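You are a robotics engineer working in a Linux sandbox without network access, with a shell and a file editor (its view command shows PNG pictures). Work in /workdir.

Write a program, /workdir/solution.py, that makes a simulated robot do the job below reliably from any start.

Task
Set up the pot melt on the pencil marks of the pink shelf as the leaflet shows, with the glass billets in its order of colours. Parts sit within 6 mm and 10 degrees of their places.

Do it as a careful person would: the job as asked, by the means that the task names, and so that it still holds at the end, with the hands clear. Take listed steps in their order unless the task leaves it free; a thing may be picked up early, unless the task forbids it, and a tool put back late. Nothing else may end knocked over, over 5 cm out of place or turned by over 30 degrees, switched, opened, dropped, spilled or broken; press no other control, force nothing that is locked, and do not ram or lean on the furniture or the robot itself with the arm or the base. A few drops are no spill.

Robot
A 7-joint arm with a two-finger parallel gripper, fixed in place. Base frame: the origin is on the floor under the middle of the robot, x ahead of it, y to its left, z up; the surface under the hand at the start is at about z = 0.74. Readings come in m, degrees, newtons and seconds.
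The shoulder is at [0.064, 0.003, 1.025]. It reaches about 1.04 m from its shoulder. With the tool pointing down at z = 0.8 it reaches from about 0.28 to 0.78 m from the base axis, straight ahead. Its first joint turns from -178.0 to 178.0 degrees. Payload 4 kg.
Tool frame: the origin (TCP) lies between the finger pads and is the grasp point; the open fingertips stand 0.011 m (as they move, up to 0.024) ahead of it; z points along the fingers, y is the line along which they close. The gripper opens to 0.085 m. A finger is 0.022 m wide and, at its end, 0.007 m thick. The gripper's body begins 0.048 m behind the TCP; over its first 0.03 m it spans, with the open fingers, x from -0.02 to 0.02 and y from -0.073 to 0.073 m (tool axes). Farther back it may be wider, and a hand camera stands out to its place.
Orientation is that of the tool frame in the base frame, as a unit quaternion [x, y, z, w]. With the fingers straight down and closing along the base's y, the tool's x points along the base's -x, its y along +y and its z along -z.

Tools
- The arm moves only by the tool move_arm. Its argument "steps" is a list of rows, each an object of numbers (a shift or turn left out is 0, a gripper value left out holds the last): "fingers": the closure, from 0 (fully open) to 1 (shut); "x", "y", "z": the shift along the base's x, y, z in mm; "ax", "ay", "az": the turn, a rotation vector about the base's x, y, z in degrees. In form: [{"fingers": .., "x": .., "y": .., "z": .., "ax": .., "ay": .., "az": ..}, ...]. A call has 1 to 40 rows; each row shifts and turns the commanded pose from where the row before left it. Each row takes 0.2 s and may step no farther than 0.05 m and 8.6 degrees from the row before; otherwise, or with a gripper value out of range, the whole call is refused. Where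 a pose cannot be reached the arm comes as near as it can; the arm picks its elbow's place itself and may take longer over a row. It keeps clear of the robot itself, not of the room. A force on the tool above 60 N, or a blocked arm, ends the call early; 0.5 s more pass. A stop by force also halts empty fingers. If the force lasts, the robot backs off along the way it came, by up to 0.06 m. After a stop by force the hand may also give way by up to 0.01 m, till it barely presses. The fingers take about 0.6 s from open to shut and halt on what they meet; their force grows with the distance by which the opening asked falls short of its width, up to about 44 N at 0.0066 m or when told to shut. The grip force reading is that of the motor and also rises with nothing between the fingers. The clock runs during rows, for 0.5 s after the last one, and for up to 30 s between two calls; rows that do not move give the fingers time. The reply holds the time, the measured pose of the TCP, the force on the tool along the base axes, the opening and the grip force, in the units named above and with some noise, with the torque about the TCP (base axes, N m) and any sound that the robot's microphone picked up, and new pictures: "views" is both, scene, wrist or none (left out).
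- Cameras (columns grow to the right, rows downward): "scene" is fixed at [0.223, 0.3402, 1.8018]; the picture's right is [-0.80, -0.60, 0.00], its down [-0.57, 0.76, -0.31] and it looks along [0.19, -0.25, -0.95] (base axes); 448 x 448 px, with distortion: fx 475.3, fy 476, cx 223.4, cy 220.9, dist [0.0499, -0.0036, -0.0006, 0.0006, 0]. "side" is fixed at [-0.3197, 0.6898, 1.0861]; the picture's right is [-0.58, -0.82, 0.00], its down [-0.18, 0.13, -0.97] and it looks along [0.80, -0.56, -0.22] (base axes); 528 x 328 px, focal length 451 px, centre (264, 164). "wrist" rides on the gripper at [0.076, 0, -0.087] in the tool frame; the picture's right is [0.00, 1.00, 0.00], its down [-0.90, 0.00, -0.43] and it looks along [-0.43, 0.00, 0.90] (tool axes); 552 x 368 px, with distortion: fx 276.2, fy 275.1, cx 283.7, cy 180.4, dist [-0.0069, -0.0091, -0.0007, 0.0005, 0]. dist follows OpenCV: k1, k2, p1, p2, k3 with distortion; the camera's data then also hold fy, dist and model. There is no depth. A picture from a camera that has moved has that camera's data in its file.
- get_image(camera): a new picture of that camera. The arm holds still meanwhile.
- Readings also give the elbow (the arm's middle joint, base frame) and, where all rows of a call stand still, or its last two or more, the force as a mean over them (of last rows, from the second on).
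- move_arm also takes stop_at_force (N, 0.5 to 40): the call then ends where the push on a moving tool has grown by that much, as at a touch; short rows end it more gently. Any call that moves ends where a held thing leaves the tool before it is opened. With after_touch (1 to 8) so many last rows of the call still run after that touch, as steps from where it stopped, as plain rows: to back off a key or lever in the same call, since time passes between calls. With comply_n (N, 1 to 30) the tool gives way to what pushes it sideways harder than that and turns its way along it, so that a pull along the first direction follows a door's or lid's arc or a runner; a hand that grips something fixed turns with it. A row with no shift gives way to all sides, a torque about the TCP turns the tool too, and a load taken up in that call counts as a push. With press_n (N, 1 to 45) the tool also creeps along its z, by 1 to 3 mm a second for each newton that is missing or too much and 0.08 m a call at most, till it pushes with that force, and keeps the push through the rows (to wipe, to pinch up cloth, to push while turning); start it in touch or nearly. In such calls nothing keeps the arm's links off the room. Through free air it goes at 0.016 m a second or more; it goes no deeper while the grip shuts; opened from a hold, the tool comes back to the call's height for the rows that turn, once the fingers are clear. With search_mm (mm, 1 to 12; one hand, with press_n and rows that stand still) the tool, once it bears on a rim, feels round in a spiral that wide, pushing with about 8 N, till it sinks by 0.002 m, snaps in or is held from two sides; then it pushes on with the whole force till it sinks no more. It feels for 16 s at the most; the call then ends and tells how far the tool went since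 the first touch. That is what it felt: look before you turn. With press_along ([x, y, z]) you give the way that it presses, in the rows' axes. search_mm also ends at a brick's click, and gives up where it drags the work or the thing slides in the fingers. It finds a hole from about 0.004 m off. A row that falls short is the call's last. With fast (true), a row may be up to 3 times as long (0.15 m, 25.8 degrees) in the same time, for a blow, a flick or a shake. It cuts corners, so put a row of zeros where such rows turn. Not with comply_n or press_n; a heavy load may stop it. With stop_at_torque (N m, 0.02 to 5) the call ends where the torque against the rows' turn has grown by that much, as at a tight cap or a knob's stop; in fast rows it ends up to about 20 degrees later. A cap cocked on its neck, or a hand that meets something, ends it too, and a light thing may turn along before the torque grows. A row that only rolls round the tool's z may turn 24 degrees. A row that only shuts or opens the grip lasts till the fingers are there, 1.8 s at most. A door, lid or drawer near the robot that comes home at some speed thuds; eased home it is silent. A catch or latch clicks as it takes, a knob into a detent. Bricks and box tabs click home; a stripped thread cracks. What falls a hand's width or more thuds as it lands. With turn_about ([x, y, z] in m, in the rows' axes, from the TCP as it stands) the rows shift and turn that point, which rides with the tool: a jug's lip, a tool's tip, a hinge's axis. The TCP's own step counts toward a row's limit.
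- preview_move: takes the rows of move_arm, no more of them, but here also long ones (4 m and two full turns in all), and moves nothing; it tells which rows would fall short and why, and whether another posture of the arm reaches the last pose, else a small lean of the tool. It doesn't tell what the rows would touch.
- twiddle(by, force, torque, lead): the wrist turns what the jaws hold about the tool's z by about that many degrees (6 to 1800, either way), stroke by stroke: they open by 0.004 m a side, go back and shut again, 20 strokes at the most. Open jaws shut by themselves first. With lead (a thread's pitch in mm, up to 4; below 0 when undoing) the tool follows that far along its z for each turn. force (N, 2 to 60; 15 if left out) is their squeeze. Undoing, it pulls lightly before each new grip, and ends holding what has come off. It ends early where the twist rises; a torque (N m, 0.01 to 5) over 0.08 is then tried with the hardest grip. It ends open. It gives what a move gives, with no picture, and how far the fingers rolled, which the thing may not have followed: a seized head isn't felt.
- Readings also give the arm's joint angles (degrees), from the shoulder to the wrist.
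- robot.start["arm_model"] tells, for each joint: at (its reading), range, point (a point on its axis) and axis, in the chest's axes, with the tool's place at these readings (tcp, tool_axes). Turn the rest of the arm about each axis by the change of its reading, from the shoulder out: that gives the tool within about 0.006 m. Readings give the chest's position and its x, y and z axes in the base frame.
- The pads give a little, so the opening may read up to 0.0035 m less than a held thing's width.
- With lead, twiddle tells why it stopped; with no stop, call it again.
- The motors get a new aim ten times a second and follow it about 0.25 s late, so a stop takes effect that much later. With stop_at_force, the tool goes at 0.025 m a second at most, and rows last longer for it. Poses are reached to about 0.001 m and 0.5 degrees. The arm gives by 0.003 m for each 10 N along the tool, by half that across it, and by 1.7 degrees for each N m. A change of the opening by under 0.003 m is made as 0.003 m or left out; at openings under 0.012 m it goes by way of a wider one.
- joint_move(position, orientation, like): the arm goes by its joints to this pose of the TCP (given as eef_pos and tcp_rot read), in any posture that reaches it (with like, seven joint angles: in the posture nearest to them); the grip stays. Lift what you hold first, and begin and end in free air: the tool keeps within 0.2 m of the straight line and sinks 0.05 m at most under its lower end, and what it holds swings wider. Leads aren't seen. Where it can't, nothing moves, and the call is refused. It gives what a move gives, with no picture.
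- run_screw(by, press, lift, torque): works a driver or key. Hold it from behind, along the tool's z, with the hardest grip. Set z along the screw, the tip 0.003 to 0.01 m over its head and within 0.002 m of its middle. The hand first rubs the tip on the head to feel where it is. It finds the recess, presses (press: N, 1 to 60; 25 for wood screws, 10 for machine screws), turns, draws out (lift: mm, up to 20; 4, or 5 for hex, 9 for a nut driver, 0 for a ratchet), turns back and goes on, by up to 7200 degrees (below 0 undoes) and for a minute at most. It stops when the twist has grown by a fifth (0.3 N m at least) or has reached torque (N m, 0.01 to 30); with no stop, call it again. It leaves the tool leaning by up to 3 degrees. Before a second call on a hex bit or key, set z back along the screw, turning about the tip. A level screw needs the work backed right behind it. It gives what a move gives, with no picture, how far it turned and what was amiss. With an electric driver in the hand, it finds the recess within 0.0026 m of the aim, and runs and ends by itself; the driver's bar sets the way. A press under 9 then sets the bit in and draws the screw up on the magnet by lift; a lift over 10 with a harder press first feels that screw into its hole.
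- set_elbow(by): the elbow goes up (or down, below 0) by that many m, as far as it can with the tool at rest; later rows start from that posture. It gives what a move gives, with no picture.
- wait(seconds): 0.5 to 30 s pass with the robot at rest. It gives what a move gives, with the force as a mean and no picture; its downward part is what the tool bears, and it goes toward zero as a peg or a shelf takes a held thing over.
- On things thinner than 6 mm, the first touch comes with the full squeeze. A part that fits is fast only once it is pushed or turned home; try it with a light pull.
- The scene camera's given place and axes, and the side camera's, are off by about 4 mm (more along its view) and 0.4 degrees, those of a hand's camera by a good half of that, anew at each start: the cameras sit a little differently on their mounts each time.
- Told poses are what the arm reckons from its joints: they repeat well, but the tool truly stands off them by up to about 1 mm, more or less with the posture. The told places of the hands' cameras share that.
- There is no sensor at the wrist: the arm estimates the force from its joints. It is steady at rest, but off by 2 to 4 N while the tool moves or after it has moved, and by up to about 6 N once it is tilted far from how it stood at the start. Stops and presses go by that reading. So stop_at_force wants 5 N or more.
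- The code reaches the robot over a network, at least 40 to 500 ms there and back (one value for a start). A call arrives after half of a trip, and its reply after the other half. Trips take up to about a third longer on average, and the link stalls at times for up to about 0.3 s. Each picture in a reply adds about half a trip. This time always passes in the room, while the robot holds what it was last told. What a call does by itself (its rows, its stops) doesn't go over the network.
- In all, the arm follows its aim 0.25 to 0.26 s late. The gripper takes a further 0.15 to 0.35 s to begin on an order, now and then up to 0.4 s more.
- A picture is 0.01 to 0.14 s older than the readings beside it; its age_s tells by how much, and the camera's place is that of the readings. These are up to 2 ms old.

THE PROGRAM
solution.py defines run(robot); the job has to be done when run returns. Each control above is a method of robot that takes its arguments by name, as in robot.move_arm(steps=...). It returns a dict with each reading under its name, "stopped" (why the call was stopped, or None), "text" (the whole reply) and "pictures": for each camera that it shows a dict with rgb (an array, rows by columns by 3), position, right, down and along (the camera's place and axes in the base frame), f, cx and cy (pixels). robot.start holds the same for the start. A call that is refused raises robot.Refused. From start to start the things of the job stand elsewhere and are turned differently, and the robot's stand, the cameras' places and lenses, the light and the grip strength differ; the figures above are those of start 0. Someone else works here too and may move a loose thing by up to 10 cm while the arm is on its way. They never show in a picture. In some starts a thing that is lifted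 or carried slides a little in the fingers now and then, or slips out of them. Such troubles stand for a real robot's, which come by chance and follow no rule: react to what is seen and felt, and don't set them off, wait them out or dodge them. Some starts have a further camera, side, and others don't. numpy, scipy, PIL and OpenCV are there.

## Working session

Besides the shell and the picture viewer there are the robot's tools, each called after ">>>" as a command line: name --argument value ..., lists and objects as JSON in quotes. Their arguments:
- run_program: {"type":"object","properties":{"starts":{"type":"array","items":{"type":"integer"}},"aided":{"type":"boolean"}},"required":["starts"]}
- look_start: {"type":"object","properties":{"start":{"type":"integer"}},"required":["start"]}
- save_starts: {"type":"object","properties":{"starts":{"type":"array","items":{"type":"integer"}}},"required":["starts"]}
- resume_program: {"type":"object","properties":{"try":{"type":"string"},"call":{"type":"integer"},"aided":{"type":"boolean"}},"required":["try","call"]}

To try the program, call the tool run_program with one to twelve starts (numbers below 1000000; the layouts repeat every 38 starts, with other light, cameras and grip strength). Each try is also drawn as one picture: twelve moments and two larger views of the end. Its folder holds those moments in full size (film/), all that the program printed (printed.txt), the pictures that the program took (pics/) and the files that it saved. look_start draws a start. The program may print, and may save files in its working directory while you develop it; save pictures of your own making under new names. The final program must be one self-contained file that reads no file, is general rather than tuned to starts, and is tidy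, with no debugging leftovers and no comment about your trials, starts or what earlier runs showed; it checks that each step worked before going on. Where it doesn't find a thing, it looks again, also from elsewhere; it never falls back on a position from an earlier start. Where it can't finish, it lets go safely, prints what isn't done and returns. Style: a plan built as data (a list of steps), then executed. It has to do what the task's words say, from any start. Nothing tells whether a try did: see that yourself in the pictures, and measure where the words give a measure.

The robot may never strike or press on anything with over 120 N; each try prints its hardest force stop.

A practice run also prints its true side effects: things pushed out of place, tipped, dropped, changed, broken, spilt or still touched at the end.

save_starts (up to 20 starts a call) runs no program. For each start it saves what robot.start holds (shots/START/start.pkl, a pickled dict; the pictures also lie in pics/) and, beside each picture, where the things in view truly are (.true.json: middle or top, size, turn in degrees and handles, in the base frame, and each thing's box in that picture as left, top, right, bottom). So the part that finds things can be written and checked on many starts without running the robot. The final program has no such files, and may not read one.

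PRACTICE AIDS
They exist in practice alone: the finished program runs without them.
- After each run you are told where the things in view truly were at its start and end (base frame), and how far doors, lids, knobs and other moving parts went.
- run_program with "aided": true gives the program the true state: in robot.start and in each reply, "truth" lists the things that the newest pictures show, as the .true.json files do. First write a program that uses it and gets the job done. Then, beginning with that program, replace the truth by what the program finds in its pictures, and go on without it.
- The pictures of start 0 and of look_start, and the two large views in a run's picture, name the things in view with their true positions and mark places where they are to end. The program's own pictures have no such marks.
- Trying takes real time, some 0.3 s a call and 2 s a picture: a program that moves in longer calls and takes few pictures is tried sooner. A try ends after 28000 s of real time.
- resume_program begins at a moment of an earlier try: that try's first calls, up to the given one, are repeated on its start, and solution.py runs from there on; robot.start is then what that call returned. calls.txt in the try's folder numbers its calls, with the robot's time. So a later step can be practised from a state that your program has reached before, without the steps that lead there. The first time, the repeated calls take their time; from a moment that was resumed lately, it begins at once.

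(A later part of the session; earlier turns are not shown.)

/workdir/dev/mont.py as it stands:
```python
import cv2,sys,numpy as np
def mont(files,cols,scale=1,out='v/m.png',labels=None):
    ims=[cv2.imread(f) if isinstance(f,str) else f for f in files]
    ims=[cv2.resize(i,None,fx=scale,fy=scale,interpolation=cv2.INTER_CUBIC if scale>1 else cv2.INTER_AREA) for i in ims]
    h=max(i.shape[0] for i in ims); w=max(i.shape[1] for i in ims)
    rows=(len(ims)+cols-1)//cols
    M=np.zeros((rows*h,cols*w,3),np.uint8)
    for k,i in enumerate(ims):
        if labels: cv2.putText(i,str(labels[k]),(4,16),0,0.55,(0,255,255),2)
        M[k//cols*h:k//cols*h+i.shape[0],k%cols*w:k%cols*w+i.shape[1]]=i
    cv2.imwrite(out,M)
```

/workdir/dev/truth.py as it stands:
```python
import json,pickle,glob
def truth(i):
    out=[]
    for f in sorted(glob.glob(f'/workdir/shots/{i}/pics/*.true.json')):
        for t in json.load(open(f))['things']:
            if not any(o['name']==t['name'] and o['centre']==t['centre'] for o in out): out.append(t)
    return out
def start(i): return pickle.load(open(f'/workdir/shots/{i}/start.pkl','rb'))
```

View /workdir/v/m1.png

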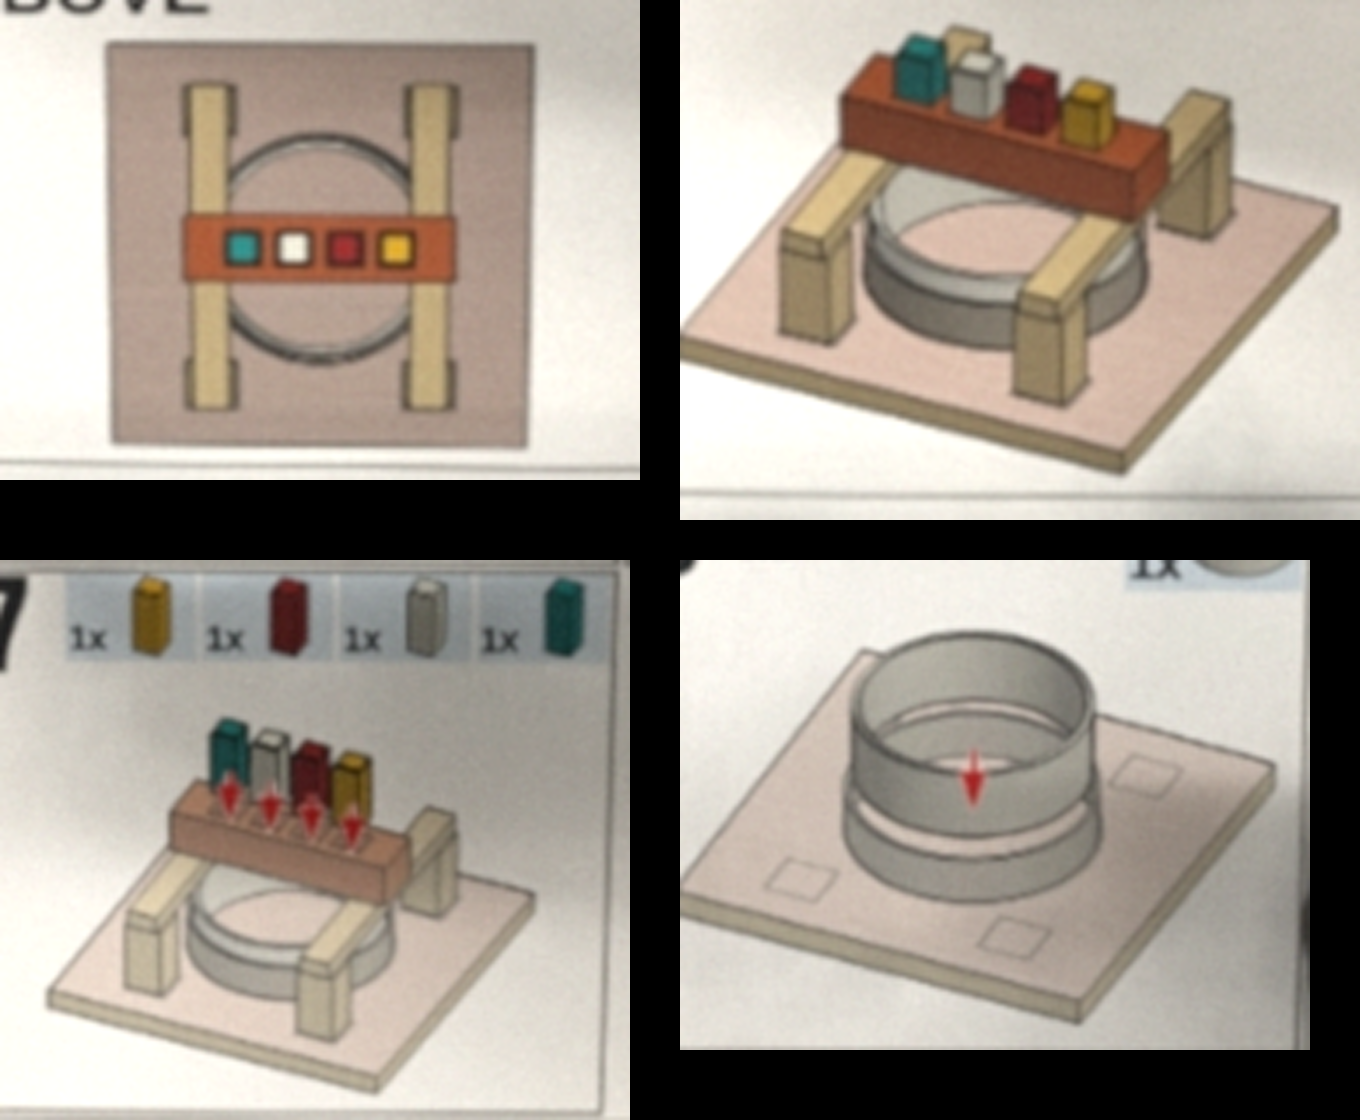

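View /workdir/v/m2.png

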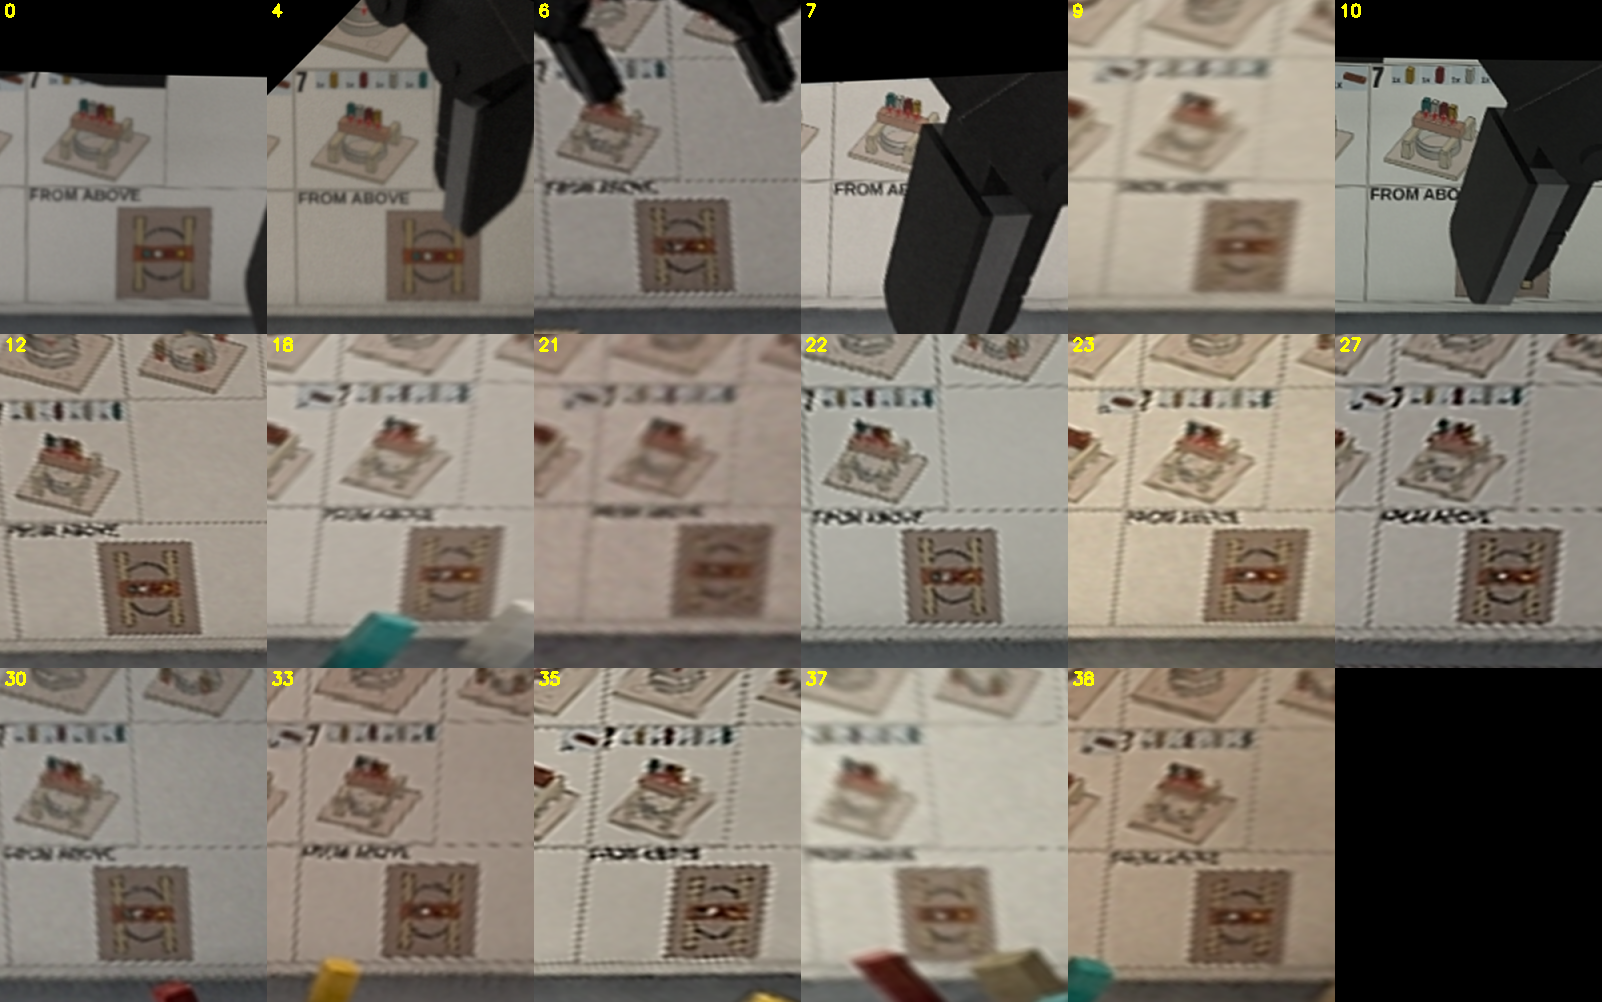

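```bash
cd /workdir; cat >> dev/truth.py <<'E'
import numpy as np
def project(c,P):
    d=P-np.array(c['position']); z=d@np.array(c['along']); x=d@np.array(c['right'])/z; y=d@np.array(c['down'])/z
    k=c.get('dist',[0]*5); r2=x*x+y*y; g=1+k[0]*r2+k[1]*r2*r2+k[4]*r2**3
    xd=x*g+2*k[2]*x*y+k[3]*(r2+2*x*x); yd=y*g+k[2]*(r2+2*y*y)+2*k[3]*x*y
    return np.stack([c['f']*xd+c['cx'],c.get('fy',c['f'])*yd+c['cy']],-1)
E
python3 - <<'E'
import sys; sys.path.insert(0,'/workdir/dev')
from truth import *
from mont import *
from scipy.spatial.distance import cdist
def outline(t):
    c=np.array(t['centre'][:2]); a=np.radians(t['yaw']); R=np.array([[np.cos(a),-np.sin(a)],[np.sin(a),np.cos(a)]])
    sx,sy=np.array(t['size'][:2])/2
    if 'ring' in t['name'] or 'liner' in t['name']:
        th=np.linspace(0,2*np.pi,200); return c+sx*np.c_[np.cos(th),np.sin(th)]
    s=np.linspace(-1,1,100); o=np.ones(100)
    P=np.r_[np.c_[s,o],np.c_[s,-o],np.c_[o,s],np.c_[-o,s]]*[sx,sy]
    return c+P@R.T
rad={};md=[];rel=[]
for i in range(38):
    T=truth(i)
    sh=[t for t in T if t['name']=='marked melt shelf'][0]
    ta=0 if sh['centre'][1]<0.2 else np.pi/4
    for t in T:
        rad.setdefault(t['name'],[]).append(np.hypot(*t['centre'][:2]))
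        if 'leaflet' not in t['name']:
            d=np.array(t['centre'][:2])-sh['centre'][:2]
            rel.append([d[0]*np.cos(ta)+d[1]*np.sin(ta),-d[0]*np.sin(ta)+d[1]*np.cos(ta),np.degrees(np.arctan2(t['centre'][1],t['centre'][0]))])
    for a in range(len(T)):
        for b in range(a):
            md.append((round(cdist(outline(T[a]),outline(T[b])).min(),3),i,T[a]['name'],T[b]['name']))
for k,v in rad.items(): print(k,np.round([min(v),max(v)],3))
for m in sorted(md)[:25]: print(m)
rel=np.array(rel); print(rel.min(0),rel.max(0))
ims=[];lab=[]
for i in [0,7,8,9,2,10]:
    sh=[t for t in truth(i) if t['name']=='marked melt shelf'][0]; s=start(i)
    a=np.radians(sh['yaw']); u,v=np.meshgrid(np.arange(-0.125,0.125,0.0005),-np.arange(-0.125,0.125,0.0005))
    P=np.stack([sh['centre'][0]+u*np.cos(a)-v*np.sin(a),sh['centre'][1]+u*np.sin(a)+v*np.cos(a),u*0+0.754],-1)
    c=s['pictures']['wrist']; uv=project(c,P).astype(np.float32)
    ims.append(cv2.remap(c['rgb'][...,::-1].copy(),uv[...,0],uv[...,1],cv2.INTER_CUBIC));lab.append(i)
mont(ims,3,0.8,'v/m2.png',lab)
for i in range(0,38,3):
    s=start(i); c=s['pictures']['wrist']; print(i,c['rgb'].shape,c['f'],c['cx'],c['cy'],c.get('dist'),s['joint angles'])
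E
```

```text
marked melt shelf [0.377 0.629]
steel melt ring [0.347 0.678]
fibre liner [0.376 0.673]
square shelf prop [0.29  0.875]
bridge bar [0.396 0.867]
four-well crucible [0.535 0.849]
teal glass billet [0.333 0.94 ]
white glass billet [0.277 0.826]
red glass billet [0.278 0.922]
yellow glass billet [0.289 0.82 ]
pot melt leaflet [0.752 0.873]
(np.float64(0.014), 29, 'bridge bar', 'bridge bar')
(np.float64(0.015), 5, 'yellow glass billet', 'marked melt shelf')
(np.float64(0.016), 2, 'red glass billet', 'fibre liner')
(np.float64(0.016), 15, 'bridge bar', 'bridge bar')
(np.float64(0.017), 5, 'red glass billet', 'marked melt shelf')
(np.float64(0.017), 5, 'square shelf prop', 'marked melt shelf')
(np.float64(0.017), 12, 'white glass billet', 'marked melt shelf')
(np.float64(0.018), 0, 'four-well crucible', 'marked melt shelf')
(np.float64(0.018), 3, 'white glass billet', 'teal glass billet')
(np.float64(0.018), 15, 'teal glass billet', 'four-well crucible')
(np.float64(0.018), 32, 'red glass billet', 'marked melt shelf')
(np.float64(0.019), 4, 'red glass billet', 'four-well crucible')
(np.float64(0.019), 13, 'bridge bar', 'square shelf prop')
(np.float64(0.019), 21, 'four-well crucible', 'square shelf prop')
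(np.float64(0.02), 0, 'square shelf prop', 'steel melt ring')
(np.float64(0.02), 1, 'four-well crucible', 'fibre liner')
(np.float64(0.02), 4, 'bridge bar', 'bridge bar')
(np.float64(0.02), 9, 'pot melt leaflet', 'marked melt shelf')
(np.float64(0.02), 9, 'white glass billet', 'marked melt shelf')
(np.float64(0.02), 15, 'teal glass billet', 'square shelf prop')
(np.float64(0.02), 22, 'bridge bar', 'marked melt shelf')
(np.float64(0.02), 24, 'square shelf prop', 'marked melt shelf')
(np.float64(0.02), 37, 'red glass billet', 'marked melt shelf')
(np.float64(0.021), 11, 'fibre liner', 'marked melt shelf')
(np.float64(0.021), 15, 'four-well crucible', 'square shelf prop')
[ -0.214       -0.48648947 -55.29295444] [ 0.315       0.55790725 98.23161337]
0 (368, 552, 3) 276.2 283.7 180.4 [-0.0069 -0.0091 -0.0007  0.0005  0.    ] [128.0, -45.0, 83.6, 94.6, 44.7, 91.2, 134.1]
3 (368, 552, 3) 276.2 283.7 180.4 [-0.0069 -0.0091 -0.0007  0.0005  0.    ] [48.0, 16.9, -0.8, 93.2, 0.2, 69.8, 131.3]
6 (368, 552, 3) 276.2 283.7 180.4 [-0.0069 -0.0091 -0.0007  0.0005  0.    ] [8.8, 30.7, 43.8, 83.6, -21.5, 74.4, -143.2]
9 (368, 552, 3) 276.2 283.7 180.4 [-0.0069 -0.0091 -0.0007  0.0005  0.    ] [62.5, 20.6, 0.4, 78.4, -0.1, 80.9, 117.9]
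12 (368, 552, 3) 276.2 283.7 180.4 [-0.0069 -0.0091 -0.0007  0.0005  0.    ] [61.3, 17.4, -1.0, 93.4, 0.3, 69.1, 117.6]
15 (368, 552, 3) 276.2 283.7 180.4 [-0.0069 -0.0091 -0.0007  0.0005  0.    ] [35.7, 17.7, -3.9, 77.5, 1.2, 84.8, 140.5]
18 (368, 552, 3) 276.2 283.7 180.4 [-0.0069 -0.0091 -0.0007  0.0005  0.    ] [-5.0, 19.1, -38.6, 93.8, 12.5, 71.6, 143.9]
21 (368, 552, 3) 276.2 283.7 180.4 [-0.0069 -0.0091 -0.0007  0.0005  0.    ] [20.7, 25.2, -21.4, 89.2, 9.7, 67.5, 136.0]
24 (368, 552, 3) 276.2 283.7 180.4 [-0.0069 -0.0091 -0.0007  0.0005  0.    ] [71.3, 20.0, -3.2, 89.8, 1.2, 70.1, 105.2]
27 (368, 552, 3) 276.2 283.7 180.4 [-0.0069 -0.0091 -0.0007  0.0005  0.    ] [41.6, 15.1, -3.8, 88.0, 1.0, 76.9, 134.5]
30 (368, 552, 3) 276.2 283.7 180.4 [-0.0069 -0.0091 -0.0007  0.0005  0.    ] [15.1, 24.4, 46.3, 81.2, -17.6, 81.7, -148.9]
33 (368, 552, 3) 276.2 283.7 180.4 [-0.0069 -0.0091 -0.0007  0.0005  0.    ] [19.7, 22.2, 45.1, 91.6, -16.3, 72.9, -151.9]
36 (368, 552, 3) 276.2 283.7 180.4 [-0.0069 -0.0091 -0.0007  0.0005  0.    ] [-6.6, 27.1, -42.8, 87.4, 18.9, 73.0, 141.3]
```

View /workdir/v/m2.png

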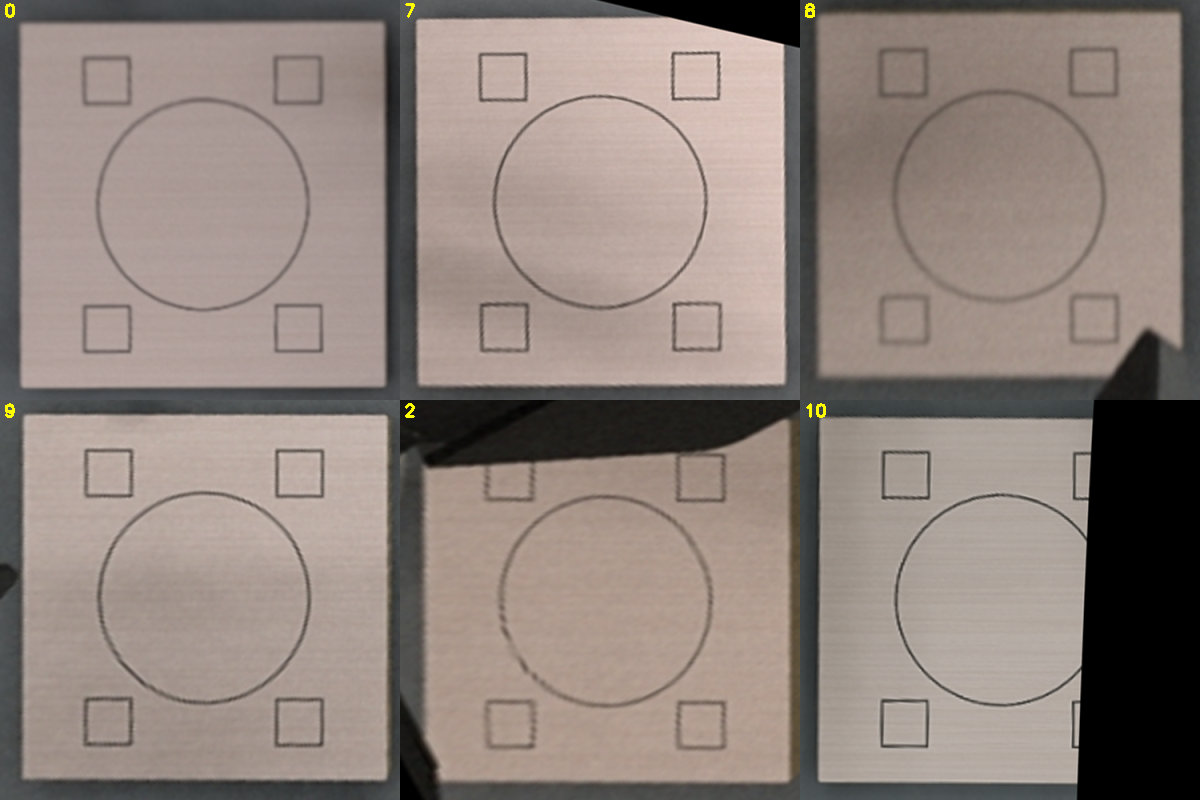

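```bash
cd /workdir; python3 - <<'E'
import sys; sys.path.insert(0,'/workdir/dev')
from truth import *
from scipy.spatial.transform import Rotation as Rot
m=start(0)['arm_model']
def fk(q,m=m):
    R=np.eye(3);p=np.zeros(3);pts=[];axs=[]
    for qi,a,pt,ax in zip(q,m['at'],m['point'],m['axis']):
        pts.append(R@pt+p);axs.append(R@ax)
        ax=np.array(ax)/np.linalg.norm(ax)
        Ri=Rot.from_rotvec(ax*np.radians(qi-a)).as_matrix()
        p=p+R@(np.array(pt)-Ri@pt);R=R@Ri
    return R@m['tcp']+p,R@np.array(m['tool_axes']).T,np.array(pts),np.array(axs)
np.set_printoptions(precision=4,suppress=True)
for x in fk([0]*7): print(x)
for x in fk([0,20,0,90,0,70,0])[:2]: print(x)
for i in (3,6,9): 
    s=start(i); print(fk(s['joint angles'])[0]+s['chest position']-s['eef_pos'])
S=np.array([0.06,0,1.025])
for i in range(38):
    for t in truth(i):
        if 'leaflet' in t['name'] or t['name']=='marked melt shelf': continue
        c=np.array(t['centre']); z=max(t['foot_top_z'][1]-0.005,0.766)
        if np.linalg.norm(np.r_[c[:2],z+0.31]-S)<0.72: continue
        a=np.radians(t['yaw'])
        dirs=[a+k*np.pi/2 for k in range(4)]
        if 'bar' in t['name']: dirs=dirs[1::2]
        if 'cruc' in t['name']: dirs=dirs[0::2]
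        best=None
        for tilt in range(0,91,2):
            for d in dirs:
                w=np.r_[c[:2],z]+0.31*np.array([np.cos(d)*np.sin(np.radians(tilt)),np.sin(d)*np.sin(np.radians(tilt)),np.cos(np.radians(tilt))])
                if np.linalg.norm(w-S)<0.72 and best is None: best=tilt
        rad=np.arctan2(c[1],c[0]-0.06)
        print(i,t['name'],round(np.hypot(c[0]-0.06,c[1]),3),'off radial',round(min(abs((np.degrees(d-rad)+180)%360-180) for d in dirs)),'tilt',best)
E
```

```text
[0.0601 0.0013 1.0446]
[[-1.     -0.0002 -0.0001]
 [ 0.0002 -1.      0.0001]
 [-0.0001  0.0001  1.    ]]
[[ 0.06    0.     -0.1284]
 [ 0.06   -0.0053  0.    ]
 [ 0.06   -0.0117  0.2103]
 [ 0.06   -0.0054  0.4208]
 [ 0.0601  0.001   0.6292]
 [ 0.06    0.0011  0.7351]
 [ 0.06    0.0013  0.9025]]
[[ 0.      0.      1.    ]
 [-0.      1.      0.    ]
 [ 0.0001 -0.     -1.    ]
 [ 0.0001  1.     -0.    ]
 [ 0.0001 -0.     -1.    ]
 [ 0.0002  0.9999 -0.    ]
 [ 0.0001 -0.0001 -1.    ]]
[ 0.4992  0.0012 -0.0216]
[[ 1.     -0.      0.0001]
 [-0.     -1.     -0.0001]
 [ 0.0001  0.0001 -1.    ]]
[-0.0003 -0.0002  0.0002]
[0.     0.0003 0.    ]
[0.0007 0.0002 0.0007]
1 square shelf prop 0.78 off radial 33 tilt 16
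2 square shelf prop 0.806 off radial 8 tilt 18
2 bridge bar 0.729 off radial 72 tilt 8
2 four-well crucible 0.751 off radial 51 tilt 10
2 teal glass billet 0.883 off radial 8 tilt 34
2 white glass billet 0.721 off radial 12 tilt 2
3 square shelf prop 0.75 off radial 23 tilt 8
3 bridge bar 0.768 off radial 8 tilt 10
3 bridge bar 0.795 off radial 48 tilt 24
3 four-well crucible 0.724 off radial 10 tilt 2
4 bridge bar 0.735 off radial 34 tilt 4
5 square shelf prop 0.83 off radial 36 tilt 28
5 bridge bar 0.751 off radial 57 tilt 12
5 bridge bar 0.809 off radial 56 tilt 38
8 square shelf prop 0.723 off radial 42 tilt 2
8 bridge bar 0.721 off radial 22 tilt 2
8 four-well crucible 0.735 off radial 10 tilt 4
8 red glass billet 0.74 off radial 3 tilt 6
10 square shelf prop 0.726 off radial 40 tilt 4
11 bridge bar 0.793 off radial 6 tilt 14
12 yellow glass billet 0.75 off radial 24 tilt 8
14 four-well crucible 0.749 off radial 83 tilt None
14 white glass billet 0.766 off radial 42 tilt 14
15 four-well crucible 0.724 off radial 57 tilt 2
15 red glass billet 0.864 off radial 20 tilt 32
16 bridge bar 0.763 off radial 51 tilt 14
17 square shelf prop 0.808 off radial 36 tilt 22
17 square shelf prop 0.779 off radial 36 tilt 16
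17 square shelf prop 0.722 off radial 7 tilt 2
17 bridge bar 0.737 off radial 78 tilt 30
17 four-well crucible 0.721 off radial 88 tilt None
19 square shelf prop 0.791 off radial 12 tilt 16
19 bridge bar 0.729 off radial 60 tilt 4
19 yellow glass billet 0.721 off radial 39 tilt 2
20 square shelf prop 0.8 off radial 27 tilt 18
20 red glass billet 0.731 off radial 23 tilt 4
21 bridge bar 0.823 off radial 33 tilt 26
21 bridge bar 0.845 off radial 8 tilt 26
23 four-well crucible 0.761 off radial 81 tilt None
24 square shelf prop 0.787 off radial 25 tilt 16
24 teal glass billet 0.747 off radial 0 tilt 6
27 bridge bar 0.772 off radial 10 tilt 12
27 four-well crucible 0.727 off radial 3 tilt 2
29 bridge bar 0.727 off radial 74 tilt 8
29 four-well crucible 0.794 off radial 23 tilt 16
29 yellow glass billet 0.761 off radial 10 tilt 10
32 bridge bar 0.822 off radial 35 tilt 26
34 four-well crucible 0.776 off radial 4 tilt 12
35 square shelf prop 0.721 off radial 5 tilt 2
35 square shelf prop 0.722 off radial 7 tilt 2
35 square shelf prop 0.743 off radial 7 tilt 6
35 bridge bar 0.832 off radial 24 tilt 24
36 square shelf prop 0.761 off radial 36 tilt 12
36 bridge bar 0.74 off radial 89 tilt None
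```

```bash
cd /workdir; cat > solution.py <<'E'
import numpy as np, cv2, pickle
from scipy.spatial.transform import Rotation as Rot
def down(yaw): return Rot.from_euler('z',yaw,degrees=True)*Rot.from_quat([1,0,0,0])
def show(tag,st,p=None,R=None):
    s=f"{tag} t={st['time_s']} q={st['joint angles']} F={st['contact_force']} gap={st['finger_gap']} gf={st['grasp_force']} stop={st['stopped']}"
    if p is not None:
        s+=f" err={np.round((np.array(st['eef_pos'])-p)*1000,1)} {np.round(np.degrees((Rot.from_quat(st['tcp_rot'])*R.inv()).as_rotvec()),2)}"
    print(s)
def rows(p0,R0,p,R):
    d=(np.array(p)-p0)*1000; rv=np.degrees((R*R0.inv()).as_rotvec())
    n=int(max(1,np.ceil(np.linalg.norm(d)/40),np.ceil(np.linalg.norm(rv)/8)))
    return [dict(x=d[0]/n,y=d[1]/n,z=d[2]/n,ax=rv[0]/n,ay=rv[1]/n,az=rv[2]/n)]*n
def run(robot):
    p=np.array([0.45,0.0,1.0]);R=down(0)
    st=robot.joint_move(position=list(p),orientation=list(R.as_quat()),like=[0,20,0,90,0,70,0]); show('jm',st,p,R)
    print(st['text'])
    for k in range(2):
        st=robot.move_arm(steps=[{}]); show('zero',st,p,R)
    for p1,R1 in [([0.45,0.2,0.95],down(60)),([0.5,-0.2,0.95],down(-90)),([0.5,-0.2,0.95],down(30)),([0.35,0.2,0.9],down(150)),([0.35,0.2,0.9],down(0)),([0.62,-0.42,0.86],down(-30)),([0.3,0,0.86],down(0))]:
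        st=robot.move_arm(steps=rows(p,R,p1,R1)); p=np.array(p1);R=R1; show('go',st,p,R)
        st=robot.move_arm(steps=[{}]); show('zero',st,p,R)
        st=robot.wait(seconds=1); show('wait',st,p,R)
    for d in [0.3,0.3,0.5,1,-1,-0.5,-0.3]:
        st=robot.move_arm(steps=[dict(x=d,y=d)]); p=p+[d/1000,d/1000,0]; show('small',st,p,R)
    p1=[0.465,0.1,0.85];R1=down(0)
    st=robot.move_arm(steps=rows(p,R,p1,R1)); p=np.array(p1);R=R1
    P={}
    for f in [0,0.2,0.4,0.55,0.7,0.8,0.9,1.0,0.85,0.6]:
        st=robot.move_arm(steps=[dict(fingers=f)],views='wrist'); show(f'f{f}',st,p,R)
        P[f]={k:v for k,v in st.items() if k!='truth'}
    pickle.dump(P,open('fing.pkl','wb'))
    st=robot.move_arm(steps=[dict(z=-20)]*5,stop_at_force=5); show('touch',st,p,R); print(st['text'])
    st=robot.move_arm(steps=[{}]*2); show('zero',st,p,R)
    st=robot.move_arm(steps=[dict(z=20)]); show('up20',st,p,R)
    st=robot.move_arm(steps=[dict(z=-2)]*14,stop_at_force=5); show('touch',st,p,R); print(st['text'])
    st=robot.move_arm(steps=[{}]*2); show('zero',st,p,R)
    st=robot.move_arm(steps=[dict(z=40)]*4); show('up',st,p,R)
    for yaw in (55,145):
        p=np.array(st['eef_pos']);R=Rot.from_quat(st['tcp_rot'])
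        st=robot.move_arm(steps=rows(p,R,[0.18,0.33,0.93],down(yaw-90)))
        robot.get_image(camera='side')
    print(robot.preview_move(steps=[dict(x=100)])['text'])
    print(robot.preview_move(steps=[dict(x=700)])['text'])
    print(robot.preview_move(steps=[dict(x=100)]).keys())
E
```

```text
(no output)
```

>>> run_program --starts '[0]'

```text
start 0: the program ran to its end; ended at 87 s after 55 calls; force stops 0; side effects: none; picture: runs/005_start0/film.png
truly, at the start (base frame, m): marked melt shelf middle [0.465, 0.1, 0.747], turned -90.0 degrees; steel melt ring middle [0.387, 0.371, 0.752], turned -89.0 degrees; fibre liner middle [0.349, -0.159, 0.759], turned -24.0 degrees; square shelf prop middle [0.266, 0.209, 0.765], turned -136.0 degrees; square shelf prop middle [0.373, 0.274, 0.765], turned -2.0 degrees; square shelf prop middle [0.293, 0.048, 0.765], turned -175.0 degrees; square shelf prop middle [0.619, -0.101, 0.765], turned -108.0 degrees; bridge bar middle [0.633, 0.295, 0.746], turned -66.0 degrees; bridge bar middle [0.472, 0.485, 0.746], turned -93.0 degrees; four-well crucible middle [0.524, -0.108, 0.755], turned -93.0 degrees; teal glass billet middle [0.631, 0.078, 0.764], turned -19.0 degrees; white glass billet middle [0.313, -0.016, 0.764], turned 132.0 degrees; red glass billet middle [0.569, -0.303, 0.764], turned 98.0 degrees; yellow glass billet middle [0.617, 0.155, 0.764], turned -174.0 degrees; pot melt leaflet middle [0.774, 0.013, 0.873], turned -87.0 degrees
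truly, at the end (base frame, m): marked melt shelf middle [0.465, 0.1, 0.747], turned -90.0 degrees; steel melt ring middle [0.387, 0.371, 0.752], turned -89.0 degrees; fibre liner middle [0.349, -0.159, 0.759], turned -24.0 degrees; square shelf prop middle [0.266, 0.209, 0.765], turned -136.0 degrees; square shelf prop middle [0.373, 0.274, 0.765], turned -2.0 degrees; square shelf prop middle [0.293, 0.048, 0.765], turned -175.0 degrees; square shelf prop middle [0.619, -0.101, 0.765], turned -108.0 degrees; bridge bar middle [0.633, 0.295, 0.746], turned -66.0 degrees; bridge bar middle [0.472, 0.485, 0.746], turned -93.0 degrees; four-well crucible middle [0.524, -0.108, 0.755], turned -93.0 degrees; teal glass billet middle [0.631, 0.078, 0.764], turned -19.0 degrees; white glass billet middle [0.313, -0.016, 0.764], turned 132.0 degrees; red glass billet middle [0.569, -0.303, 0.764], turned 98.0 degrees; yellow glass billet middle [0.617, 0.155, 0.764], turned -174.0 degrees
 gf=0.2 stop=stopped in row 5: the force on the tool changed by as much as was asked; the commanded pose now lies on the row's line, as far along as the tool got err=[ -1.8  -0.9 -73. ] [ 0.   -0.11  0.  ]
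time_s: 73.6
eef_pos: [0.4632, 0.0991, 0.777]
tcp_rot: [1.0, 0.0, 0.001, 0.0]
contact_force: [1.0, -1.4, 1.7]
wrist_torque: [0.04, 0.17, -0.01]
finger_gap: 0.0338
grasp_force: 0.2
joint angles: [10.3, 37.8, -4.8, 112.1, 5.9, 30.2, -19.1]
elbow: [0.314, 0.0411, 1.357]
joints allow a turn about the tool's z of: [220.0, -250.0]
chest position: [-0.0001, 0.0, 1.0248]
chest axes: [[1.0, 0.0, 0.0], [0.0, 1.0, 0.0], [0.0, 0.0, 1.0]]
stopped in row 5: the force on the tool changed by as much as was asked; the commanded pose now lies on the row's line, as far along as the tool got
zero t=74.6 q=[10.1, 37.8, -4.8, 112.1, 5.9, 30.2, -19.0] F=[0.9, -0.5, -0.2] gap=0.0338 gf=0.0 stop=None err=[ -1.  -2. -73.] [ 0.   -0.23  0.  ]
up20 t=75.3 q=[9.9, 35.3, -5.2, 111.6, 5.5, 33.1, -18.7] F=[1.2, -1.9, 1.0] gap=0.0338 gf=0.0 stop=None err=[ -1.8  -1.8 -53.1] [ 0.   -0.23  0.  ]
touch t=78.4 q=[10.2, 37.8, -4.7, 112.0, 5.8, 30.2, -18.9] F=[1.1, -0.8, 2.2] gap=0.0338 gf=0.0 stop=stopped in row 12: the force on the tool changed by as much as was asked; the commanded pose now lies on the row's line, as far along as the tool got err=[ -1.1  -1.7 -72.9] [ 0.   -0.11  0.  ]
time_s: 78.4
eef_pos: [0.4639, 0.0983, 0.7771]
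tcp_rot: [1.0, 0.0, 0.001, 0.0]
contact_force: [1.1, -0.8, 2.2]
wrist_torque: [-0.02, 0.24, 0.08]
finger_gap: 0.0338
grasp_force: 0.0
joint angles: [10.2, 37.8, -4.7, 112.0, 5.8, 30.2, -18.9]
elbow: [0.3151, 0.0401, 1.3569]
joints allow a turn about the tool's z of: [220.0, -250.0]
chest position: [-0.0001, 0.0, 1.0248]
chest axes: [[1.0, 0.0, 0.0], [0.0, 1.0, 0.0], [0.0, 0.0, 1.0]]
stopped in row 12: the force on the tool changed by as much as was asked; the commanded pose now lies on the row's line, as far along as the tool got
zero t=79.3 q=[10.2, 37.8, -4.7, 112.1, 5.8, 30.2, -19.0] F=[1.0, -0.9, 1.5] gap=0.0338 gf=0.1 stop=None err=[ -1.2  -1.7 -72.9] [ 0.   -0.23  0.  ]
up t=80.7 q=[8.6, 21.1, -6.8, 102.0, 3.0, 56.7, -16.5] F=[0.9, -0.4, -0.6] gap=0.0338 gf=0.1 stop=None err=[-2.2 -1.2 87.1] [ 0.   -0.34  0.  ]
every row is in reach
would fall short: row 1 (row 1: joint 4 at its end (1 is at the shoulder); short by 0.197 m and 0.0 degrees; no clear posture reaches the last pose from here)
dict_keys(['stopped', 'text', 'every row is in reach', 'pictures'])
```

```bash
cd /workdir; d=$(ls -d runs/* | tail -1); echo $d; ls $d $d/pics | tr '\n' ' '; cat $d/printed.txt
```

```text
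runs/005_start0
runs/005_start0: calls.txt film film.png fing.pkl pics printed.txt solution.py  runs/005_start0/pics: 000_scene.json 000_scene.png 000_side.json 000_side.png 000_wrist.json 000_wrist.png 042_wrist.json 042_wrist.png 043_wrist.json 043_wrist.png 045_wrist.json 045_wrist.png 046_wrist.json 046_wrist.png 047_wrist.json 047_wrist.png 048_wrist.json 048_wrist.png 049_wrist.json 049_wrist.png 051_wrist.json 051_wrist.png 052_wrist.json 052_wrist.png 053_wrist.json 053_wrist.png 063_side.json 063_side.png 066_side.json 066_side.png jm t=7.5 q=[-5.7, 14.1, -7.0, 99.2, 1.8, 66.7, -1.7] F=[1.1, 0.2, 1.8] gap=0.0853 gf=0.0 stop=None err=[ 0.3 -0.  -0.1] [ 0.   -0.11  0.  ]
time_s: 7.5
eef_pos: [0.4503, -0.0, 0.9999]
tcp_rot: [1.0, 0.0, 0.001, 0.0]
contact_force: [1.1, 0.2, 1.8]
wrist_torque: [-0.09, 0.09, 0.06]
finger_gap: 0.0853
grasp_force: 0.0
joint angles: [-5.7, 14.1, -7.0, 99.2, 1.8, 66.7, -1.7]
elbow: [0.1609, -0.016, 1.4331]
chest position: [-0.0001, 0.0, 1.0248]
chest axes: [[1.0, 0.0, 0.0], [0.0, 1.0, 0.0], [0.0, 0.0, 1.0]]
zero t=8.3 q=[-5.7, 14.2, -7.0, 99.1, 1.9, 66.7, -1.7] F=[1.7, -0.4, 1.7] gap=0.0853 gf=0.0 stop=None err=[ 0.4  0.4 -0.2] [ 0.   -0.11  0.11]
zero t=9.1 q=[-5.7, 14.2, -7.0, 99.1, 1.9, 66.7, -1.7] F=[1.7, -0.2, 1.7] gap=0.0853 gf=0.0 stop=None err=[ 0.3  0.4 -0.2] [ 0.   -0.11  0.11]
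go t=11.3 q=[11.0, 25.0, -23.0, 95.7, 10.9, 61.6, 22.7] F=[1.0, -0.4, 0.0] gap=0.0853 gf=0.0 stop=None err=[ 0.2 -0.1 -1. ] [-0.1  -0.06  0.  ]
zero t=12.0 q=[11.0, 25.0, -23.1, 95.6, 10.9, 61.7, 22.7] F=[0.5, -0.2, 0.0] gap=0.0853 gf=0.1 stop=None err=[ 0.   0.3 -0.6] [-0.06  0.1   0.  ]
wait t=13.7 q=[11.0, 25.0, -23.1, 95.6, 10.9, 61.7, 22.7] F=[0.5, -0.1, -0.1] gap=0.0853 gf=0.1 stop=None err=[ 0.   0.2 -0.5] [-0.06  0.1   0.  ]
go t=18.1 q=[-12.9, 28.8, 18.6, 87.8, -10.0, 65.1, -56.3] F=[0.7, -0.7, 0.4] gap=0.0853 gf=0.0 stop=None err=[-0.8 -1.  -0.5] [ 0.24 -0.08  0.16]
zero t=18.8 q=[-12.9, 28.7, 18.6, 87.9, -9.9, 65.0, -56.2] F=[0.3, -0.3, 0.3] gap=0.0853 gf=0.1 stop=None err=[-0.6 -1.1 -0.5] [ 0.24 -0.08  0.32]
wait t=20.4 q=[-12.9, 28.7, 18.6, 87.9, -9.9, 65.0, -56.2] F=[0.6, -0.5, 0.2] gap=0.0853 gf=0.0 stop=None err=[-0.6 -1.1 -0.4] [ 0.24 -0.08  0.32]
go t=24.0 q=[-32.0, 29.0, -11.4, 87.0, 6.1, 64.7, 49.4] F=[1.0, -0.5, 0.5] gap=0.0853 gf=0.1 stop=None err=[-0.8 -0.7 -0.2] [-0.03  0.11  0.02]
zero t=24.7 q=[-32.0, 29.0, -11.3, 87.0, 6.2, 64.7, 49.5] F=[0.8, 0.0, 0.9] gap=0.0853 gf=0.0 stop=None err=[-0.9 -0.8 -0.2] [-0.03  0.11  0.13]
wait t=26.3 q=[-32.0, 29.0, -11.3, 87.0, 6.2, 64.7, 49.5] F=[0.8, -0.3, 0.8] gap=0.0853 gf=0.1 stop=None err=[-0.8 -0.8 -0.2] [-0.03  0.11  0.13]
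go t=30.0 q=[-0.3, 24.2, -46.2, 115.3, 22.8, 50.1, 92.0] F=[1.2, -0.9, 1.2] gap=0.0853 gf=0.0 stop=None err=[-1.3 -0.6  0.1] [-0.19  0.17  0.34]
zero t=30.8 q=[-0.5, 24.1, -46.2, 115.3, 22.6, 50.1, 92.1] F=[1.3, -1.1, 0.8] gap=0.0853 gf=0.1 stop=None err=[-1.1 -1.1  0.4] [-0.22  0.06  0.34]
wait t=32.3 q=[-0.5, 24.1, -46.2, 115.3, 22.6, 50.1, 92.1] F=[1.4, -1.2, 0.7] gap=0.0853 gf=0.0 stop=None err=[-1.1 -1.1  0.3] [-0.22  0.06  0.34]
go t=36.7 q=[27.3, 17.6, -9.0, 116.4, 3.9, 46.4, -38.5] F=[0.2, -0.8, 0.6] gap=0.0853 gf=0.1 stop=None err=[-1.  -0.8 -0.2] [-0.11  0.    0.  ]
zero t=37.5 q=[27.1, 17.6, -9.0, 116.4, 3.8, 46.4, -38.3] F=[1.3, -0.8, 0.3] gap=0.0853 gf=0.0 stop=None err=[-0.6 -1.1 -0.1] [-0.11  0.    0.11]
wait t=39.0 q=[27.1, 17.6, -9.0, 116.4, 3.8, 46.4, -38.3] F=[1.2, -0.7, 0.3] gap=0.0853 gf=0.1 stop=None err=[-0.6 -1.1 -0.2] [-0.11  0.    0.11]
go t=43.1 q=[-35.6, 66.7, 6.9, 27.5, -6.2, 86.0, 9.1] F=[0.3, -0.2, -0.3] gap=0.0853 gf=0.0 stop=None err=[-1.  -1.6 -1.4] [-0.11  0.03  0.34]
zero t=43.9 q=[-35.6, 66.5, 6.9, 27.8, -6.1, 85.7, 9.1] F=[0.9, -0.7, -0.1] gap=0.0853 gf=0.1 stop=None err=[-0.8 -1.6 -0.7] [-0.22  0.06  0.34]
wait t=45.4 q=[-35.6, 66.5, 6.9, 27.8, -6.1, 85.7, 9.1] F=[1.0, -0.7, 0.1] gap=0.0853 gf=0.2 stop=None err=[-0.8 -1.6 -0.6] [-0.22  0.06  0.34]
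go t=49.0 q=[-4.6, 10.5, -4.8, 138.8, 2.1, 30.4, -1.9] F=[0.8, 0.2, 0.7] gap=0.0853 gf=0.0 stop=None err=[-2.1 -1.2 -0.9] [-0.23 -0.34  0.11]
zero t=49.7 q=[-5.0, 10.7, -4.8, 138.6, 1.7, 30.6, -1.2] F=[1.2, 0.2, 0.9] gap=0.0853 gf=0.1 stop=None err=[-1.6 -1.7 -1.1] [ 0.   -0.23  0.  ]
wait t=51.3 q=[-5.0, 10.7, -4.8, 138.6, 1.7, 30.6, -1.2] F=[0.9, 0.5, 0.9] gap=0.0853 gf=0.0 stop=None err=[-1.5 -1.9 -1.3] [ 0.   -0.23  0.  ]
small t=52.0 q=[-4.8, 10.8, -4.9, 138.5, 1.8, 30.7, -1.4] F=[0.6, 0.4, -1.0] gap=0.0853 gf=0.0 stop=None err=[-1.2 -1.4 -1.3] [ 0.   -0.23  0.  ]
small t=52.8 q=[-4.9, 10.8, -4.9, 138.5, 1.7, 30.6, -1.4] F=[0.2, 0.6, -0.9] gap=0.0853 gf=0.1 stop=None err=[-1.5 -1.8 -1.3] [ 0.   -0.23  0.  ]
small t=53.6 q=[-4.7, 10.9, -4.9, 138.3, 1.8, 30.7, -1.6] F=[0.0, -0.3, -1.0] gap=0.0853 gf=0.0 stop=None err=[-1.1 -1.5 -1.2] [ 0.   -0.23  0.  ]
small t=54.3 q=[-4.6, 11.0, -4.9, 138.2, 1.8, 30.7, -1.8] F=[-0.7, -0.1, -0.2] gap=0.0853 gf=0.1 stop=None err=[-1.3 -2.  -1.4] [ 0.   -0.11  0.  ]
small t=55.1 q=[-4.7, 10.9, -4.9, 138.4, 1.8, 30.7, -1.6] F=[-0.5, 0.0, 0.1] gap=0.0853 gf=0.1 stop=None err=[-1.  -1.7 -1.2] [ 0.   -0.23  0.  ]
small t=55.8 q=[-4.8, 10.8, -4.9, 138.5, 1.7, 30.6, -1.4] F=[0.9, 0.9, -0.1] gap=0.0853 gf=0.0 stop=None err=[-1.3 -1.8 -1.1] [ 0.   -0.23  0.  ]
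small t=56.6 q=[-4.8, 10.8, -4.9, 138.5, 1.8, 30.6, -1.4] F=[0.8, 0.9, -0.1] gap=0.0853 gf=0.0 stop=None err=[-1.  -1.5 -1.1] [ 0.   -0.23  0.  ]
f0 t=59.0 q=[9.0, 29.3, -6.4, 108.9, 4.7, 41.9, -18.0] F=[-0.7, 0.0, 1.4] gap=0.0853 gf=0.0 stop=None err=[-2.  -1.9 -0.9] [ 0.   -0.23  0.  ]
f0.2 t=60.2 q=[9.0, 29.3, -6.4, 108.9, 4.7, 41.9, -18.0] F=[-0.7, 0.2, 1.3] gap=0.068 gf=0.2 stop=None err=[-1.9 -1.9 -0.8] [ 0.   -0.23  0.  ]
f0.4 t=61.5 q=[9.0, 29.3, -6.4, 108.9, 4.7, 41.9, -18.0] F=[-0.9, 0.0, 1.4] gap=0.0511 gf=0.1 stop=None err=[-2.  -1.9 -0.8] [ 0.   -0.23  0.  ]
f0.55 t=62.6 q=[9.0, 29.3, -6.4, 108.9, 4.7, 41.9, -18.0] F=[-0.8, 0.0, 1.4] gap=0.0382 gf=0.1 stop=None err=[-1.9 -1.9 -0.8] [ 0.   -0.23  0.  ]
f0.7 t=63.8 q=[9.0, 29.3, -6.4, 108.9, 4.7, 41.9, -18.0] F=[-0.8, 0.2, 1.4] gap=0.0252 gf=0.1 stop=None err=[-1.9 -1.9 -0.8] [ 0.   -0.23  0.  ]
f0.8 t=65.0 q=[9.0, 29.3, -6.4, 108.9, 4.7, 41.9, -18.0] F=[-0.6, 0.3, 1.4] gap=0.0173 gf=0.1 stop=None err=[-2.  -1.9 -0.8] [ 0.   -0.23  0.  ]
f0.9 t=66.2 q=[9.0, 29.3, -6.4, 108.9, 4.7, 41.9, -18.0] F=[-0.8, 0.2, 1.3] gap=0.0083 gf=0.0 stop=None err=[-2.  -1.9 -0.8] [ 0.   -0.23  0.  ]
f1.0 t=67.2 q=[9.0, 29.3, -6.4, 108.9, 4.7, 41.9, -18.0] F=[-0.8, 0.3, 1.1] gap=0.0 gf=35.1 stop=None err=[-1.9 -1.9 -0.8] [ 0.   -0.23  0.  ]
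f0.85 t=68.4 q=[9.0, 29.3, -6.4, 108.9, 4.7, 41.9, -18.0] F=[-0.8, 0.2, 1.3] gap=0.013 gf=0.1 stop=None err=[-2.  -1.9 -0.8] [ 0.   -0.23  0.  ]
f0.6 t=69.7 q=[9.0, 29.3, -6.4, 108.9, 4.7, 41.9, -18.0] F=[-0.8, 0.1, 1.1] gap=0.0338 gf=0.0 stop=None err=[-2.  -1.9 -0.8] [ 0.   -0.23  0.  ]
touch t=73.6 q=[10.3, 37.8, -4.8, 112.1, 5.9, 30.2, -19.1] F=[1.0, -1.4, 1.7] gap=0.0338 gf=0.2 stop=stopped in row 5: the force on the tool changed by as much as was asked; the commanded pose now lies on the row's line, as far along as the tool got err=[ -1.8  -0.9 -73. ] [ 0.   -0.11  0.  ]
time_s: 73.6
eef_pos: [0.4632, 0.0991, 0.777]
tcp_rot: [1.0, 0.0, 0.001, 0.0]
contact_force: [1.0, -1.4, 1.7]
wrist_torque: [0.04, 0.17, -0.01]
finger_gap: 0.0338
grasp_force: 0.2
joint angles: [10.3, 37.8, -4.8, 112.1, 5.9, 30.2, -19.1]
elbow: [0.314, 0.0411, 1.357]
joints allow a turn about the tool's z of: [220.0, -250.0]
chest position: [-0.0001, 0.0, 1.0248]
chest axes: [[1.0, 0.0, 0.0], [0.0, 1.0, 0.0], [0.0, 0.0, 1.0]]
stopped in row 5: the force on the tool changed by as much as was asked; the commanded pose now lies on the row's line, as far along as the tool got
zero t=74.6 q=[10.1, 37.8, -4.8, 112.1, 5.9, 30.2, -19.0] F=[0.9, -0.5, -0.2] gap=0.0338 gf=0.0 stop=None err=[ -1.  -2. -73.] [ 0.   -0.23  0.  ]
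up20 t=75.3 q=[9.9, 35.3, -5.2, 111.6, 5.5, 33.1, -18.7] F=[1.2, -1.9, 1.0] gap=0.0338 gf=0.0 stop=None err=[ -1.8  -1.8 -53.1] [ 0.   -0.23  0.  ]
touch t=78.4 q=[10.2, 37.8, -4.7, 112.0, 5.8, 30.2, -18.9] F=[1.1, -0.8, 2.2] gap=0.0338 gf=0.0 stop=stopped in row 12: the force on the tool changed by as much as was asked; the commanded pose now lies on the row's line, as far along as the tool got err=[ -1.1  -1.7 -72.9] [ 0.   -0.11  0.  ]
time_s: 78.4
eef_pos: [0.4639, 0.0983, 0.7771]
tcp_rot: [1.0, 0.0, 0.001, 0.0]
contact_force: [1.1, -0.8, 2.2]
wrist_torque: [-0.02, 0.24, 0.08]
finger_gap: 0.0338
grasp_force: 0.0
joint angles: [10.2, 37.8, -4.7, 112.0, 5.8, 30.2, -18.9]
elbow: [0.3151, 0.0401, 1.3569]
joints allow a turn about the tool's z of: [220.0, -250.0]
chest position: [-0.0001, 0.0, 1.0248]
chest axes: [[1.0, 0.0, 0.0], [0.0, 1.0, 0.0], [0.0, 0.0, 1.0]]
stopped in row 12: the force on the tool changed by as much as was asked; the commanded pose now lies on the row's line, as far along as the tool got
zero t=79.3 q=[10.2, 37.8, -4.7, 112.1, 5.8, 30.2, -19.0] F=[1.0, -0.9, 1.5] gap=0.0338 gf=0.1 stop=None err=[ -1.2  -1.7 -72.9] [ 0.   -0.23  0.  ]
up t=80.7 q=[8.6, 21.1, -6.8, 102.0, 3.0, 56.7, -16.5] F=[0.9, -0.4, -0.6] gap=0.0338 gf=0.1 stop=None err=[-2.2 -1.2 87.1] [ 0.   -0.34  0.  ]
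every row is in reach
would fall short: row 1 (row 1: joint 4 at its end (1 is at the shoulder); short by 0.197 m and 0.0 degrees; no clear posture reaches the last pose from here)
dict_keys(['stopped', 'text', 'every row is in reach', 'pictures'])
```

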